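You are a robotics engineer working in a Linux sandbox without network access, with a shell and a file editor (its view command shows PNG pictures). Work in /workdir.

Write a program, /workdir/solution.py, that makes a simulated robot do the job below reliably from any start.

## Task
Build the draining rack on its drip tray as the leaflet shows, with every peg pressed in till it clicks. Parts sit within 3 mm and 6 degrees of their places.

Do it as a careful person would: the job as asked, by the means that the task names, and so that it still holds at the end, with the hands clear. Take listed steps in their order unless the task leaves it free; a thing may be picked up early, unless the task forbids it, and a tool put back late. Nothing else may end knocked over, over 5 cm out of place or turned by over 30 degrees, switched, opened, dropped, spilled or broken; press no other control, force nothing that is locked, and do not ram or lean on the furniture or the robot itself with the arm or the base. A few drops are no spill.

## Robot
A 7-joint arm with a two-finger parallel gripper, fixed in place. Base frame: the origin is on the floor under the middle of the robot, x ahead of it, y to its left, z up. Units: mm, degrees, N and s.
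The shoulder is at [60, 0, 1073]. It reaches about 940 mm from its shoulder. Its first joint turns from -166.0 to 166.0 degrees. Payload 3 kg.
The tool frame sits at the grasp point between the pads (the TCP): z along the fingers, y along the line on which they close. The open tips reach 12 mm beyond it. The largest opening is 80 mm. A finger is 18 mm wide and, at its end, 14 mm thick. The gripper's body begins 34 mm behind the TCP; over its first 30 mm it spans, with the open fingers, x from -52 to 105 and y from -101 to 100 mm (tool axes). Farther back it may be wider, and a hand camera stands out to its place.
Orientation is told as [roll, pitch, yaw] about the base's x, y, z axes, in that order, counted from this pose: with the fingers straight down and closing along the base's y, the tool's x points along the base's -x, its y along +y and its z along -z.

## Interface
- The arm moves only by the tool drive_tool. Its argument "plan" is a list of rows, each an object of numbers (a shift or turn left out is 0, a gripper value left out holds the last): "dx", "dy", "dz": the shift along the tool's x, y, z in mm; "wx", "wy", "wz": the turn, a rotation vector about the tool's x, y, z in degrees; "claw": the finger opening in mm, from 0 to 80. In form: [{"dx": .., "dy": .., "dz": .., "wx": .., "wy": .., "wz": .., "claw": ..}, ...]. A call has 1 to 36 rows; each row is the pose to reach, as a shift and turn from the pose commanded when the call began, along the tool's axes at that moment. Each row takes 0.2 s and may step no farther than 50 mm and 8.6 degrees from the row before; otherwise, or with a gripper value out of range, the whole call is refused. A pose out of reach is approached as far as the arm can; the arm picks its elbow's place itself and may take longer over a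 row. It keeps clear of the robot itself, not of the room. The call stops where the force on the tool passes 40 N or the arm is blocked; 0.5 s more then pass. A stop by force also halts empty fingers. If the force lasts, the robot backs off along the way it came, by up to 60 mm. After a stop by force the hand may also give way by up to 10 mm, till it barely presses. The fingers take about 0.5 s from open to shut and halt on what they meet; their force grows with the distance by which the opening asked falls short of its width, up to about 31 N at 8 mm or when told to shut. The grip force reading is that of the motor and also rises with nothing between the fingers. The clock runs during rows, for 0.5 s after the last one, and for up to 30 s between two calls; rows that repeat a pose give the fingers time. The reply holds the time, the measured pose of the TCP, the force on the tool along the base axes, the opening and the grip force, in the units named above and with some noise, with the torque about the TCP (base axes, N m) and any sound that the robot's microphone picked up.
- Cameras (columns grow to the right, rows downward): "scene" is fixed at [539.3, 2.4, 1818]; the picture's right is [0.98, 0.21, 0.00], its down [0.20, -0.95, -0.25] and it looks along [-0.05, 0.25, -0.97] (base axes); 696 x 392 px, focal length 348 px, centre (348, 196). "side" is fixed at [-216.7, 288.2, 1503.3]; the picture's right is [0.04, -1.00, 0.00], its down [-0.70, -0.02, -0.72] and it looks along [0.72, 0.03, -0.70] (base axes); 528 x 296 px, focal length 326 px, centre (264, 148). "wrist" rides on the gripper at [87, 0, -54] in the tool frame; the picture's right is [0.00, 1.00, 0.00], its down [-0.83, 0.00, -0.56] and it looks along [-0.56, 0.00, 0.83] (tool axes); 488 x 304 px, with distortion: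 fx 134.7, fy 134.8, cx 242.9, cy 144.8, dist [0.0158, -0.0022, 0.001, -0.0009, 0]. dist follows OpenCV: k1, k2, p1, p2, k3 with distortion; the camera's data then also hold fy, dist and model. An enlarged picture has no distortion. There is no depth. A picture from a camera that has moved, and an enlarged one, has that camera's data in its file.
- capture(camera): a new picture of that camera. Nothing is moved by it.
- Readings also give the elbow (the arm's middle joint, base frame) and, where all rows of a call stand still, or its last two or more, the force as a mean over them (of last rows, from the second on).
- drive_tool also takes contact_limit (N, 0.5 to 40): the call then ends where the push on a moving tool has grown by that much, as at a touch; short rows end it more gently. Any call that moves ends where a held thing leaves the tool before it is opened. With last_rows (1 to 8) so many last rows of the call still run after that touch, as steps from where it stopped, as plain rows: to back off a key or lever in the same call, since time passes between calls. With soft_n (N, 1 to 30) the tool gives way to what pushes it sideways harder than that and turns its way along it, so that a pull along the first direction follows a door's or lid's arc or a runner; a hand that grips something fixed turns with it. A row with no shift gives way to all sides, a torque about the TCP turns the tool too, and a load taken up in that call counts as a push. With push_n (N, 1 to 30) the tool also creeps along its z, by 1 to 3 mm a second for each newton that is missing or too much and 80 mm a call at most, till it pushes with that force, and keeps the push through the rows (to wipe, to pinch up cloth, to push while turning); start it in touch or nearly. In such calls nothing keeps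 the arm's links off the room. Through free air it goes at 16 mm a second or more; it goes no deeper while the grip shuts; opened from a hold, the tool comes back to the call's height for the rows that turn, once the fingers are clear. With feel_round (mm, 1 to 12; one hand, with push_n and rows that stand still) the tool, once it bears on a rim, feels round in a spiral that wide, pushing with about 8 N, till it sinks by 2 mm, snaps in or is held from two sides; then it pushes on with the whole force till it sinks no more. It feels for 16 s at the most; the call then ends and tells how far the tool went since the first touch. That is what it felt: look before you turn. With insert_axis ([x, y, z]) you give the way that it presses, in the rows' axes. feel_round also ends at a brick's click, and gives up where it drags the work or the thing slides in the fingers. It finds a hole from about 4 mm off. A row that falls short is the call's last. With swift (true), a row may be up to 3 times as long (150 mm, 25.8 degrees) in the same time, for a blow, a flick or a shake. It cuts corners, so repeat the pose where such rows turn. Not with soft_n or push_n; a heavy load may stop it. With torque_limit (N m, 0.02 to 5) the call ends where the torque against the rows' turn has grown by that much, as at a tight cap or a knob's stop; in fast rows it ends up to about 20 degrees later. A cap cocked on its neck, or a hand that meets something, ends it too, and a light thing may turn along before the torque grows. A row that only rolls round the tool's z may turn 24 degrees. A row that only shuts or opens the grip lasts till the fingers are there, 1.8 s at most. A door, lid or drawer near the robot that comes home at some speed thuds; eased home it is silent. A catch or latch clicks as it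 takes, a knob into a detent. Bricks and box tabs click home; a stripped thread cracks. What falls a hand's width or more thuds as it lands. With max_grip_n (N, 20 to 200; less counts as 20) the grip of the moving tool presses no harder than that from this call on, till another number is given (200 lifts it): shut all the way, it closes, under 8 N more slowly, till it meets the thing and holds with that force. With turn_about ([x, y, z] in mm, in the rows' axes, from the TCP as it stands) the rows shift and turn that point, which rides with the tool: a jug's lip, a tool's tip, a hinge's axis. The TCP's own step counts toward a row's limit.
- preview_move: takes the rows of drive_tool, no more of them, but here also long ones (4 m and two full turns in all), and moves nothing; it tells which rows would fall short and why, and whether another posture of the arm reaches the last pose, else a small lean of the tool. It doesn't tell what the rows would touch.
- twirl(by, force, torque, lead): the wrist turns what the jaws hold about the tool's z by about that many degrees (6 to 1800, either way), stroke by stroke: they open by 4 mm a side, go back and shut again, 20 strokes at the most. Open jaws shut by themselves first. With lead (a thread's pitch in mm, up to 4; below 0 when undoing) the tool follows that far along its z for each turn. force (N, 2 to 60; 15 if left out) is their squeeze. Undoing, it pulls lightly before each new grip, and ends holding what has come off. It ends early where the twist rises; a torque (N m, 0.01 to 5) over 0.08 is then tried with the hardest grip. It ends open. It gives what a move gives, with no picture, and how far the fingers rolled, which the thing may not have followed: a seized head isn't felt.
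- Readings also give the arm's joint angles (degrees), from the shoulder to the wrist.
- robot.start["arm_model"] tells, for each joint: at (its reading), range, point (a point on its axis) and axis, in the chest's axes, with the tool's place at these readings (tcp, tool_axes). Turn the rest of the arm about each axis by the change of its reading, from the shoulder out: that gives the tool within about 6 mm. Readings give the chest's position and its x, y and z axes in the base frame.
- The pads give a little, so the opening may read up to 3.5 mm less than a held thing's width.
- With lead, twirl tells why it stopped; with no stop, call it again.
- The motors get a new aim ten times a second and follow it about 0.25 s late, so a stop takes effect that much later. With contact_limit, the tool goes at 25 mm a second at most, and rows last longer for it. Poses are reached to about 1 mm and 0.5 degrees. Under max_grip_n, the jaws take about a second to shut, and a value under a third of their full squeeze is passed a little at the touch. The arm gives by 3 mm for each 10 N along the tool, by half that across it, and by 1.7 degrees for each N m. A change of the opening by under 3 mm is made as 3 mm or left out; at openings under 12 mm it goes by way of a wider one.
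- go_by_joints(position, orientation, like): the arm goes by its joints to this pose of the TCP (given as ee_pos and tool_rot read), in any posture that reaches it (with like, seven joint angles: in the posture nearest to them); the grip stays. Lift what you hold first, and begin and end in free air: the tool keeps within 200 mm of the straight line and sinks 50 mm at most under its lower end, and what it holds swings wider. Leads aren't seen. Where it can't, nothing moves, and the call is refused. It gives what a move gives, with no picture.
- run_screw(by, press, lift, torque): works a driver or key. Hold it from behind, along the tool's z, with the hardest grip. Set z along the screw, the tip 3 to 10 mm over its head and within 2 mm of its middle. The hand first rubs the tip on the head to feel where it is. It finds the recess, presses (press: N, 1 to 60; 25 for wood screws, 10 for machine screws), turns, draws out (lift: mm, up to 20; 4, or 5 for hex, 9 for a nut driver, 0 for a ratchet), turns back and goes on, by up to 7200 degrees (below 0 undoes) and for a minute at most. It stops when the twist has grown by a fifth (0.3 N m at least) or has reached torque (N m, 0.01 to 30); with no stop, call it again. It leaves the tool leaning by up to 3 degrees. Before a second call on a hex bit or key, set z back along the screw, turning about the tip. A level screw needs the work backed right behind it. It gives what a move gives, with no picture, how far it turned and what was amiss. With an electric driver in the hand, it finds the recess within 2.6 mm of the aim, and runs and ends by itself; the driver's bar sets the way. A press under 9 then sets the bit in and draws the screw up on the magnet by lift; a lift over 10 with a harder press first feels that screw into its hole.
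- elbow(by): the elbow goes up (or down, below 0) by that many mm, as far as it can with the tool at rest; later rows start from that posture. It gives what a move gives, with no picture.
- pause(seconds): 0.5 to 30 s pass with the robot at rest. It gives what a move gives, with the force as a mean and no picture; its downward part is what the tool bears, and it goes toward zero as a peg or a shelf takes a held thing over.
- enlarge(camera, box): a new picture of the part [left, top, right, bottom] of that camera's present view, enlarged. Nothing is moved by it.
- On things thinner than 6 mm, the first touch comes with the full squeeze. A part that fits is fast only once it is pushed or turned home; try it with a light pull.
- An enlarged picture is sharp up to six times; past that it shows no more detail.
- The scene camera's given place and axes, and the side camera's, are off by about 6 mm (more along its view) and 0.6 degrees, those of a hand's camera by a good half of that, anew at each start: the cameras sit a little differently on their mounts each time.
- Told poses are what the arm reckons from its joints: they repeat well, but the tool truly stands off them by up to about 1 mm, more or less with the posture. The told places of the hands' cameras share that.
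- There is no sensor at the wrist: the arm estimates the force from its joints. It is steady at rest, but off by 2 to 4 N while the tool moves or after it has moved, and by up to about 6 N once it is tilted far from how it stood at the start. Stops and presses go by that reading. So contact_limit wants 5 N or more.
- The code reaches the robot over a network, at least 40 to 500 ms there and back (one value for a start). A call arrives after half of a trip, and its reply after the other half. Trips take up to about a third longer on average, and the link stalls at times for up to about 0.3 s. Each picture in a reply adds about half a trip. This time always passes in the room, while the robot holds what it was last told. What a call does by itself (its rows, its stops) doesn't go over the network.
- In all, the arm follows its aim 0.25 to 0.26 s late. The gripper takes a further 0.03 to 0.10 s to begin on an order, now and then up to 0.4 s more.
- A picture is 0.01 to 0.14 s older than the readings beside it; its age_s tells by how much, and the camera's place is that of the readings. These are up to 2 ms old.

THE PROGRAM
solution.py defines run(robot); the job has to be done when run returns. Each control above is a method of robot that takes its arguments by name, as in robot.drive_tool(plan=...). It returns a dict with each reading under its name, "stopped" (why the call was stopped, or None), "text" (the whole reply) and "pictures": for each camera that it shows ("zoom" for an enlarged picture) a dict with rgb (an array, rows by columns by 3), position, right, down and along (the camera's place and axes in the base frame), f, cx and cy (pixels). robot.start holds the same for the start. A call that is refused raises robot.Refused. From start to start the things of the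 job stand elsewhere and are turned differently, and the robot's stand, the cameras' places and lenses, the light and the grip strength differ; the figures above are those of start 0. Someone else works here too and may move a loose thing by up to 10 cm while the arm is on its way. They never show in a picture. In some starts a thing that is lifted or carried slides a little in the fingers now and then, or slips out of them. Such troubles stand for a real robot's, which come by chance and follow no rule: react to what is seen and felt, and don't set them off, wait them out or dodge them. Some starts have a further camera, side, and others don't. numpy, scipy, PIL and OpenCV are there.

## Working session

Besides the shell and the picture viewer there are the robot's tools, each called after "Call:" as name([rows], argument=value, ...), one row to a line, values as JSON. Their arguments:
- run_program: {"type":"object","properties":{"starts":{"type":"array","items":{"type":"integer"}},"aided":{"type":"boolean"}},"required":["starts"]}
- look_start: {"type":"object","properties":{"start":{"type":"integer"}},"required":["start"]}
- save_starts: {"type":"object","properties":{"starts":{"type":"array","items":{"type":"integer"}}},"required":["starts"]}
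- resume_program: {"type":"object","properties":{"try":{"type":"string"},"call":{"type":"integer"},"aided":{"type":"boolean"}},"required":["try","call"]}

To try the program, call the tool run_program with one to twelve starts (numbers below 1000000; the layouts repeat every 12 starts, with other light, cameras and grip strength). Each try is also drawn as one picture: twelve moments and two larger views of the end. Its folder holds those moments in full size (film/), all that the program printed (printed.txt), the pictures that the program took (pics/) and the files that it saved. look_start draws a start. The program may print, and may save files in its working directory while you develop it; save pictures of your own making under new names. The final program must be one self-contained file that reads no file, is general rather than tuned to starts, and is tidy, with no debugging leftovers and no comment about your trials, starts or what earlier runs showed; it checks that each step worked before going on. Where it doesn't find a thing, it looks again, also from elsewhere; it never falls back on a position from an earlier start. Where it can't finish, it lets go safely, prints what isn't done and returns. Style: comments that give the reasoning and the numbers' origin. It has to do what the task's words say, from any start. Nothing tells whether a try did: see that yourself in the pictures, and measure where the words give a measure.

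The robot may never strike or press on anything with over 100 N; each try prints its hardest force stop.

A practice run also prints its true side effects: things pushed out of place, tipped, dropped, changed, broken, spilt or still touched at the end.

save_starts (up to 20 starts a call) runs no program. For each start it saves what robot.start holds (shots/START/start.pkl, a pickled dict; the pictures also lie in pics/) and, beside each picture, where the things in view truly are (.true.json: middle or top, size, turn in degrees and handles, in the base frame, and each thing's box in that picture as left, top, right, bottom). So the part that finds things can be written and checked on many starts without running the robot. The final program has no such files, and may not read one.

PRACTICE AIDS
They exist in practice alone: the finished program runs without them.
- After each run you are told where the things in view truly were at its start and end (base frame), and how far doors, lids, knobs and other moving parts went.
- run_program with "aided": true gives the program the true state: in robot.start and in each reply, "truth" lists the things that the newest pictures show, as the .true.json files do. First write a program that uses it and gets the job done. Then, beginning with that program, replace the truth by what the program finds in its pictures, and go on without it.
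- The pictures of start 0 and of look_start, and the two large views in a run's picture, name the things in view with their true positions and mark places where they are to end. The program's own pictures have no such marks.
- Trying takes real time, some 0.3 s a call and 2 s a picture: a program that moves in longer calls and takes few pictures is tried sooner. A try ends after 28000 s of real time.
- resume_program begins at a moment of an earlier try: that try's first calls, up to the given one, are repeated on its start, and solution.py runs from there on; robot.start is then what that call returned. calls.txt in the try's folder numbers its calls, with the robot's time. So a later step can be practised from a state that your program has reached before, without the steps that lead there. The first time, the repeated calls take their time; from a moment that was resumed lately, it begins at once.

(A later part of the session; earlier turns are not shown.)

Call:
run_program(starts=[13200,13205,13202,13203,13207,13211,13217,13208], aided=true)

```text
start 13200: the program ran to its end; ended at 871 s after 615 calls; force stops 0; side effects: none; picture: runs/050_start13200/film.png
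truly, at the start (base frame, mm): short bearer middle [463.0, 209.0, 758.0], turned -41.0 degrees; short bearer middle [412.0, 467.0, 758.0], turned -129.0 degrees; peg rail middle [332.0, 516.0, 758.0], turned 45.0 degrees; peg rail middle [227.0, 596.0, 740.0], turned 45.0 degrees; cutlery pot middle [573.0, 44.0, 790.0], turned 45.0 degrees; cutlery divider middle [855.0, -1.0, 799.0], turned -140.0 degrees; plate peg middle [643.0, 49.0, 785.0], turned -45.0 degrees; plate peg middle [682.0, 88.0, 785.0], turned -45.0 degrees; plate peg middle [721.0, 127.0, 785.0], turned -45.0 degrees; plate peg middle [760.0, 166.0, 785.0], turned -45.0 degrees; plate peg middle [679.0, 14.0, 785.0], turned -45.0 degrees; plate peg middle [718.0, 53.0, 785.0], turned -45.0 degrees; plate peg middle [757.0, 92.0, 785.0], turned -45.0 degrees; plate peg middle [796.0, 131.0, 785.0], turned -45.0 degrees; tall glass peg middle [799.0, 205.0, 810.0], turned -45.0 degrees; tall glass peg middle [834.0, 170.0, 810.0], turned -45.0 degrees
truly, at the end (base frame, mm): short bearer middle [599.0, 269.0, 765.0], turned 46.0 degrees; short bearer middle [468.0, 398.0, 765.0], turned -134.0 degrees; peg rail middle [564.0, 364.0, 777.0], turned -44.0 degrees; peg rail middle [505.0, 304.0, 777.0], turned -44.0 degrees; cutlery pot middle [687.0, 244.0, 797.0], turned 56.0 degrees; cutlery divider middle [686.0, 244.0, 810.0], turned -135.0 degrees; plate peg middle [519.0, 408.0, 815.0], turned -3.0 degrees; plate peg middle [579.0, 349.0, 815.0], turned 54.0 degrees; plate peg middle [460.0, 348.0, 815.0], turned -10.0 degrees; plate peg middle [520.0, 289.0, 815.0], turned 47.0 degrees; plate peg middle [549.0, 379.0, 815.0], turned -90.0 degrees; plate peg middle [609.0, 320.0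, 816.0], turned -77.0 degrees; plate peg middle [490.0, 318.0, 815.0], turned -9.0 degrees; plate peg middle [550.0, 259.0, 815.0], turned -147.0 degrees; tall glass peg middle [602.0, 190.0, 817.0], turned -45.0 degrees; tall glass peg middle [637.0, 156.0, 817.0], turned -57.0 degrees
The rack is built, and every peg has clicked.

start 13205: the program ran to its end; ended at 793 s after 597 calls; force stops 0; side effects: none; picture: runs/050_start13205/film.png
truly, at the start (base frame, mm): short bearer middle [342.0, 250.0, 758.0], turned 143.0 degrees; short bearer middle [251.0, 499.0, 758.0], turned 45.0 degrees; peg rail middle [197.0, 520.0, 758.0], turned 46.0 degrees; peg rail middle [122.0, 624.0, 743.0], turned -136.0 degrees; cutlery pot middle [827.0, 90.0, 790.0], turned -90.0 degrees; cutlery divider middle [801.0, -51.0, 749.0], turned -147.0 degrees; plate peg middle [537.0, 85.0, 785.0], turned -45.0 degrees; plate peg middle [576.0, 124.0, 785.0], turned -45.0 degrees; plate peg middle [615.0, 163.0, 785.0], turned -45.0 degrees; plate peg middle [654.0, 202.0, 785.0], turned -45.0 degrees; plate peg middle [573.0, 49.0, 785.0], turned -45.0 degrees; plate peg middle [612.0, 88.0, 785.0], turned -45.0 degrees; plate peg middle [651.0, 127.0, 785.0], turned -45.0 degrees; plate peg middle [689.0, 166.0, 785.0], turned -45.0 degrees; tall glass peg middle [693.0, 240.0, 810.0], turned -45.0 degrees; tall glass peg middle [728.0, 205.0, 810.0], turned -45.0 degrees
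truly, at the end (base frame, mm): short bearer middle [363.0, 436.0, 765.0], turned -135.0 degrees; short bearer middle [493.0, 306.0, 765.0], turned 45.0 degrees; peg rail middle [457.0, 401.0, 777.0], turned 135.0 degrees; peg rail middle [398.0, 341.0, 777.0], turned -45.0 degrees; cutlery pot middle [582.0, 281.0, 797.0], turned -81.0 degrees; cutlery divider middle [581.0, 280.0, 810.0], turned 45.0 degrees; plate peg middle [413.0, 445.0, 815.0], turned 22.0 degrees; plate peg middle [473.0, 386.0, 815.0], turned -58.0 degrees; plate peg middle [354.0, 385.0, 815.0], turned -61.0 degrees; plate peg middle [413.0, 326.0, 815.0], turned -45.0 degrees; plate peg middle [443.0, 415.0, 815.0], turned 42.0 degrees; plate peg middle [502.0, 356.0, 815.0], turned -113.0 degrees; plate peg middle [383.0, 356.0, 815.0], turned -86.0 degrees; plate peg middle [443.0, 297.0, 815.0], turned -30.0 degrees; tall glass peg middle [496.0, 226.0, 817.0], turned -19.0 degrees; tall glass peg middle [530.0, 192.0, 817.0], turned -62.0 degrees
The rack is built, and every peg has clicked.

start 13202: the program ran to its end; ended at 779 s after 555 calls; force stops 0; side effects: none; picture: runs/050_start13202/film.png
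truly, at the start (base frame, mm): short bearer middle [396.0, 566.0, 758.0], turned 45.0 degrees; short bearer middle [357.0, 605.0, 758.0], turned 45.0 degrees; peg rail middle [332.0, 658.0, 758.0], turned 45.0 degrees; peg rail middle [233.0, 692.0, 758.0], turned -113.0 degrees; cutlery pot middle [938.0, 231.0, 790.0], turned 151.0 degrees; cutlery divider middle [797.0, 64.0, 799.0], turned -60.0 degrees; plate peg middle [643.0, 191.0, 785.0], turned -45.0 degrees; plate peg middle [682.0, 230.0, 785.0], turned -45.0 degrees; plate peg middle [721.0, 269.0, 785.0], turned -45.0 degrees; plate peg middle [760.0, 308.0, 785.0], turned -45.0 degrees; plate peg middle [679.0, 156.0, 785.0], turned -45.0 degrees; plate peg middle [718.0, 194.0, 785.0], turned -45.0 degrees; plate peg middle [757.0, 233.0, 785.0], turned -45.0 degrees; plate peg middle [796.0, 272.0, 785.0], turned -45.0 degrees; tall glass peg middle [799.0, 346.0, 810.0], turned -45.0 degrees; tall glass peg middle [834.0, 311.0, 810.0], turned -45.0 degrees
truly, at the end (base frame, mm): short bearer middle [470.0, 542.0, 765.0], turned 45.0 degrees; short bearer middle [600.0, 412.0, 765.0], turned 45.0 degrees; peg rail middle [565.0, 508.0, 777.0], turned 135.0 degrees; peg rail middle [505.0, 447.0, 777.0], turned -45.0 degrees; cutlery pot middle [688.0, 386.0, 797.0], turned -148.0 degrees; cutlery divider middle [688.0, 385.0, 810.0], turned -45.0 degrees; plate peg middle [520.0, 552.0, 815.0], turned -18.0 degrees; plate peg middle [580.0, 493.0, 815.0], turned -47.0 degrees; plate peg middle [461.0, 492.0, 815.0], turned -22.0 degrees; plate peg middle [520.0, 432.0, 815.0], turned 36.0 degrees; plate peg middle [550.0, 522.0, 815.0], turned 16.0 degrees; plate peg middle [609.0, 463.0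, 815.0], turned -90.0 degrees; plate peg middle [491.0, 462.0, 815.0], turned -63.0 degrees; plate peg middle [550.0, 403.0, 815.0], turned -64.0 degrees; tall glass peg middle [602.0, 332.0, 817.0], turned -24.0 degrees; tall glass peg middle [636.0, 298.0, 817.0], turned -68.0 degrees
The rack is built, and every peg has clicked.

start 13203: the program ran to its end; ended at 840 s after 601 calls; force stops 0; side effects: none; picture: runs/050_start13203/film.png
truly, at the start (base frame, mm): short bearer middle [396.0, 566.0, 758.0], turned 45.0 degrees; short bearer middle [357.0, 605.0, 758.0], turned 45.0 degrees; peg rail middle [322.0, 702.0, 758.0], turned 30.0 degrees; peg rail middle [358.0, 450.0, 758.0], turned 133.0 degrees; cutlery pot middle [568.0, 213.0, 790.0], turned -14.0 degrees; cutlery divider middle [783.0, 176.0, 799.0], turned -87.0 degrees; plate peg middle [643.0, 191.0, 785.0], turned -45.0 degrees; plate peg middle [682.0, 230.0, 785.0], turned -45.0 degrees; plate peg middle [721.0, 269.0, 785.0], turned -45.0 degrees; plate peg middle [760.0, 308.0, 785.0], turned -45.0 degrees; plate peg middle [679.0, 156.0, 785.0], turned -45.0 degrees; plate peg middle [718.0, 194.0, 785.0], turned -45.0 degrees; plate peg middle [757.0, 233.0, 785.0], turned -45.0 degrees; plate peg middle [796.0, 272.0, 785.0], turned -45.0 degrees; tall glass peg middle [799.0, 346.0, 810.0], turned -45.0 degrees; tall glass peg middle [834.0, 311.0, 810.0], turned -45.0 degrees
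truly, at the end (base frame, mm): short bearer middle [599.0, 412.0, 765.0], turned 45.0 degrees; short bearer middle [469.0, 542.0, 765.0], turned 45.0 degrees; peg rail middle [505.0, 447.0, 777.0], turned 135.0 degrees; peg rail middle [564.0, 507.0, 777.0], turned 135.0 degrees; cutlery pot middle [688.0, 387.0, 797.0], turned -23.0 degrees; cutlery divider middle [687.0, 387.0, 810.0], turned -46.0 degrees; plate peg middle [520.0, 551.0, 815.0], turned 59.0 degrees; plate peg middle [579.0, 492.0, 815.0], turned 56.0 degrees; plate peg middle [460.0, 491.0, 815.0], turned 7.0 degrees; plate peg middle [520.0, 432.0, 815.0], turned 35.0 degrees; plate peg middle [549.0, 521.0, 815.0], turned 30.0 degrees; plate peg middle [609.0, 462.0, 815.0], turned 13.0 degrees; plate peg middle [490.0, 462.0, 815.0], turned 56.0 degrees; plate peg middle [549.0, 403.0, 815.0], turned -4.0 degrees; tall glass peg middle [602.0, 333.0, 817.0], turned -25.0 degrees; tall glass peg middle [636.0, 298.0, 817.0], turned -68.0 degrees
bearer: it is no longer where it was
The rack is built, and every peg has clicked.

start 13207: the program ran to its end; ended at 825 s after 582 calls; force stops 0; side effects: none; picture: runs/050_start13207/film.png
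truly, at the start (base frame, mm): short bearer middle [351.0, 293.0, 758.0], turned 140.0 degrees; short bearer middle [244.0, 518.0, 758.0], turned -129.0 degrees; peg rail middle [234.0, 581.0, 758.0], turned 45.0 degrees; peg rail middle [169.0, 673.0, 752.0], turned -145.0 degrees; cutlery pot middle [827.0, 116.0, 790.0], turned -165.0 degrees; cutlery divider middle [666.0, 13.0, 799.0], turned 83.0 degrees; plate peg middle [573.0, 120.0, 785.0], turned -45.0 degrees; plate peg middle [612.0, 159.0, 785.0], turned -45.0 degrees; plate peg middle [651.0, 198.0, 785.0], turned -45.0 degrees; plate peg middle [689.0, 237.0, 785.0], turned -45.0 degrees; plate peg middle [608.0, 85.0, 785.0], turned -45.0 degrees; plate peg middle [647.0, 124.0, 785.0], turned -45.0 degrees; plate peg middle [686.0, 163.0, 785.0], turned -45.0 degrees; plate peg middle [725.0, 202.0, 785.0], turned -45.0 degrees; tall glass peg middle [728.0, 276.0, 810.0], turned -45.0 degrees; tall glass peg middle [764.0, 240.0, 810.0], turned -45.0 degrees
truly, at the end (base frame, mm): short bearer middle [528.0, 342.0, 765.0], turned 45.0 degrees; short bearer middle [398.0, 473.0, 765.0], turned -135.0 degrees; peg rail middle [493.0, 437.0, 777.0], turned 135.0 degrees; peg rail middle [434.0, 378.0, 777.0], turned -45.0 degrees; cutlery pot middle [618.0, 316.0, 797.0], turned -159.0 degrees; cutlery divider middle [617.0, 315.0, 810.0], turned 135.0 degrees; plate peg middle [449.0, 482.0, 815.0], turned -13.0 degrees; plate peg middle [508.0, 423.0, 815.0], turned 14.0 degrees; plate peg middle [389.0, 423.0, 815.0], turned -19.0 degrees; plate peg middle [448.0, 364.0, 815.0], turned 39.0 degrees; plate peg middle [478.0, 452.0, 815.0], turned -41.0 degrees; plate peg middle [538.0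, 393.0, 816.0], turned -102.0 degrees; plate peg middle [419.0, 393.0, 815.0], turned -75.0 degrees; plate peg middle [478.0, 334.0, 815.0], turned -61.0 degrees; tall glass peg middle [531.0, 262.0, 817.0], turned -20.0 degrees; tall glass peg middle [565.0, 228.0, 817.0], turned -64.0 degrees
bearer: it is no longer where it was
The rack is built, and every peg has clicked.

start 13211: the program ran to its end; ended at 840 s after 564 calls; force stops 0; side effects: none; picture: runs/050_start13211/film.png
truly, at the start (base frame, mm): short bearer middle [327.0, 269.0, 758.0], turned -56.0 degrees; short bearer middle [295.0, 409.0, 758.0], turned -133.0 degrees; peg rail middle [297.0, 481.0, 758.0], turned 45.0 degrees; peg rail middle [190.0, 537.0, 756.0], turned 77.0 degrees; cutlery pot middle [702.0, -122.0, 790.0], turned 165.0 degrees; cutlery divider middle [769.0, -30.0, 799.0], turned -18.0 degrees; plate peg middle [608.0, 14.0, 785.0], turned -45.0 degrees; plate peg middle [647.0, 53.0, 785.0], turned -45.0 degrees; plate peg middle [686.0, 92.0, 785.0], turned -45.0 degrees; plate peg middle [725.0, 131.0, 785.0], turned -45.0 degrees; plate peg middle [643.0, -21.0, 785.0], turned -45.0 degrees; plate peg middle [682.0, 18.0, 785.0], turned -45.0 degrees; plate peg middle [721.0, 57.0, 785.0], turned -45.0 degrees; plate peg middle [760.0, 95.0, 785.0], turned -45.0 degrees; tall glass peg middle [764.0, 170.0, 810.0], turned -45.0 degrees; tall glass peg middle [799.0, 134.0, 810.0], turned -45.0 degrees
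truly, at the end (base frame, mm): short bearer middle [564.0, 236.0, 765.0], turned -135.0 degrees; short bearer middle [433.0, 366.0, 765.0], turned -135.0 degrees; peg rail middle [528.0, 331.0, 777.0], turned -45.0 degrees; peg rail middle [469.0, 271.0, 777.0], turned -45.0 degrees; cutlery pot middle [652.0, 210.0, 797.0], turned -170.0 degrees; cutlery divider middle [652.0, 210.0, 810.0], turned 41.0 degrees; plate peg middle [484.0, 376.0, 815.0], turned -1.0 degrees; plate peg middle [543.0, 316.0, 815.0], turned 26.0 degrees; plate peg middle [424.0, 315.0, 815.0], turned -7.0 degrees; plate peg middle [484.0, 256.0, 815.0], turned 48.0 degrees; plate peg middle [513.0, 346.0, 816.0], turned 30.0 degrees; plate peg middle [573.0, 287.0, 815.0], turned 29.0 degrees; plate peg middle [454.0, 286.0, 815.0], turned 41.0 degrees; plate peg middle [513.0, 227.0, 815.0], turned -7.0 degrees; tall glass peg middle [566.0, 156.0, 817.0], turned -43.0 degrees; tall glass peg middle [600.0, 122.0, 817.0], turned -55.0 degrees
The rack is built, and every peg has clicked.

start 13217: the program ran to its end; ended at 754 s after 599 calls; force stops 0; side effects: none; picture: runs/050_start13217/film.png
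truly, at the start (base frame, mm): short bearer middle [342.0, 250.0, 758.0], turned 143.0 degrees; short bearer middle [251.0, 499.0, 758.0], turned 45.0 degrees; peg rail middle [197.0, 520.0, 758.0], turned 46.0 degrees; peg rail middle [122.0, 624.0, 743.0], turned -136.0 degrees; cutlery pot middle [827.0, 90.0, 790.0], turned -90.0 degrees; cutlery divider middle [801.0, -51.0, 749.0], turned -147.0 degrees; plate peg middle [537.0, 85.0, 785.0], turned -45.0 degrees; plate peg middle [576.0, 124.0, 785.0], turned -45.0 degrees; plate peg middle [615.0, 163.0, 785.0], turned -45.0 degrees; plate peg middle [654.0, 202.0, 785.0], turned -45.0 degrees; plate peg middle [573.0, 49.0, 785.0], turned -45.0 degrees; plate peg middle [612.0, 88.0, 785.0], turned -45.0 degrees; plate peg middle [651.0, 127.0, 785.0], turned -45.0 degrees; plate peg middle [689.0, 166.0, 785.0], turned -45.0 degrees; tall glass peg middle [693.0, 240.0, 810.0], turned -45.0 degrees; tall glass peg middle [728.0, 205.0, 810.0], turned -45.0 degrees
truly, at the end (base frame, mm): short bearer middle [363.0, 436.0, 765.0], turned -135.0 degrees; short bearer middle [493.0, 306.0, 765.0], turned 45.0 degrees; peg rail middle [457.0, 401.0, 777.0], turned 135.0 degrees; peg rail middle [398.0, 341.0, 777.0], turned -45.0 degrees; cutlery pot middle [581.0, 281.0, 797.0], turned -82.0 degrees; cutlery divider middle [580.0, 280.0, 810.0], turned 45.0 degrees; plate peg middle [413.0, 446.0, 815.0], turned 21.0 degrees; plate peg middle [472.0, 387.0, 815.0], turned 17.0 degrees; plate peg middle [353.0, 386.0, 815.0], turned -62.0 degrees; plate peg middle [413.0, 326.0, 815.0], turned 57.0 degrees; plate peg middle [443.0, 416.0, 815.0], turned 26.0 degrees; plate peg middle [502.0, 357.0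, 815.0], turned -53.0 degrees; plate peg middle [383.0, 356.0, 815.0], turned 18.0 degrees; plate peg middle [443.0, 297.0, 815.0], turned -135.0 degrees; tall glass peg middle [495.0, 227.0, 817.0], turned -19.0 degrees; tall glass peg middle [529.0, 193.0, 817.0], turned -62.0 degrees
The rack is built, and every peg has clicked.

start 13208: the program ran to its end; ended at 880 s after 574 calls; force stops 0; side effects: none; picture: runs/050_start13208/film.png
truly, at the start (base frame, mm): short bearer middle [431.0, 530.0, 758.0], turned 45.0 degrees; short bearer middle [456.0, 308.0, 758.0], turned -32.0 degrees; peg rail middle [368.0, 622.0, 758.0], turned 45.0 degrees; peg rail middle [277.0, 614.0, 758.0], turned -136.0 degrees; cutlery pot middle [853.0, 163.0, 790.0], turned -14.0 degrees; cutlery divider middle [768.0, 75.0, 799.0], turned 116.0 degrees; plate peg middle [679.0, 156.0, 785.0], turned -45.0 degrees; plate peg middle [718.0, 194.0, 785.0], turned -45.0 degrees; plate peg middle [757.0, 233.0, 785.0], turned -45.0 degrees; plate peg middle [796.0, 272.0, 785.0], turned -45.0 degrees; plate peg middle [714.0, 120.0, 785.0], turned -45.0 degrees; plate peg middle [753.0, 159.0, 785.0], turned -45.0 degrees; plate peg middle [792.0, 198.0, 785.0], turned -45.0 degrees; plate peg middle [831.0, 237.0, 785.0], turned -45.0 degrees; tall glass peg middle [834.0, 311.0, 810.0], turned -45.0 degrees; tall glass peg middle [870.0, 276.0, 810.0], turned -45.0 degrees
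truly, at the end (base frame, mm): short bearer middle [505.0, 507.0, 765.0], turned 45.0 degrees; short bearer middle [635.0, 377.0, 765.0], turned 45.0 degrees; peg rail middle [540.0, 412.0, 777.0], turned -45.0 degrees; peg rail middle [600.0, 471.0, 777.0], turned 135.0 degrees; cutlery pot middle [723.0, 351.0, 797.0], turned -11.0 degrees; cutlery divider middle [722.0, 351.0, 810.0], turned 135.0 degrees; plate peg middle [556.0, 516.0, 815.0], turned -13.0 degrees; plate peg middle [615.0, 457.0, 815.0], turned 29.0 degrees; plate peg middle [495.0, 456.0, 816.0], turned -19.0 degrees; plate peg middle [555.0, 397.0, 816.0], turned 39.0 degrees; plate peg middle [585.0, 486.0, 815.0], turned -54.0 degrees; plate peg middle [645.0, 427.0, 815.0], turned -134.0 degrees; plate peg middle [525.0, 427.0, 815.0], turned -60.0 degrees; plate peg middle [585.0, 367.0, 815.0], turned -32.0 degrees; tall glass peg middle [637.0, 297.0, 817.0], turned -21.0 degrees; tall glass peg middle [671.0, 262.0, 817.0], turned -15.0 degrees
The rack is built, and every peg has clicked.
```

```bash
cd /workdir; ls runs | tail -15; wc -l src/*.py; grep -n -i "divider" runs/050_start13211/log.txt | head -60
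```

```text
044_start12005
044_start12010
045_start12002
046_start12002
047_start12002
048_start12002
049_start12010
050_start13200
050_start13202
050_start13203
050_start13205
050_start13207
050_start13208
050_start13211
050_start13217
   357 src/p1_geometry.py
   183 src/p2_arm.py
   278 src/p3_plan.py
   605 src/p4_vision.py
   727 src/p5_job.py
  2150 total
10: 37    61 cands divider [('0.63', [426, -43, 47]), ('0.49', [432, -41, 41]), ('0.48', [419, -46, 55]), ('0.30', [436, -45, 14])]
11: 41    68   see divider True [425.5 -44.5  47. ] up[0.0, 0.0, 1.0] s0.85 d0.87 n379 c0.87 ERR[-0.2 -0.3  1.1] tilt 0/0 yaw 27.3/27 v002_divider
132:446   683 BRING divider seat 13
133:450   688   see divider True [425.7 -44.7  47. ] up[-0.0, -0.0, 1.0] s0.87 d0.88 n376 c0.87 ERR[-0.2 -0.5  1.1] tilt 0/0 yaw 27.2/27 v038_divider
134:451   688 PLAN divider lean 0>0 grip [-0. -0. 47.] open 38 FINAL [173.   44.8  58. ] up[0.0, 0.0, 1.0]
138:472   723   see divider True [173.2  43.7  58. ] up[0.0, -0.0, 1.0] s0.91 d0.92 n355 c0.75 ERR[-0.1  0.1  1.1] tilt 0/0 yaw -4.6/-4 v040_divider
162:563   837   see divider True [172.8  43.5  58. ] up[-0.0, -0.0, 1.0] s0.91 d0.92 n354 c0.75 ERR[-0.4  0.2  1.1] tilt 0/0 yaw -4.2/-4 v050_divider
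```

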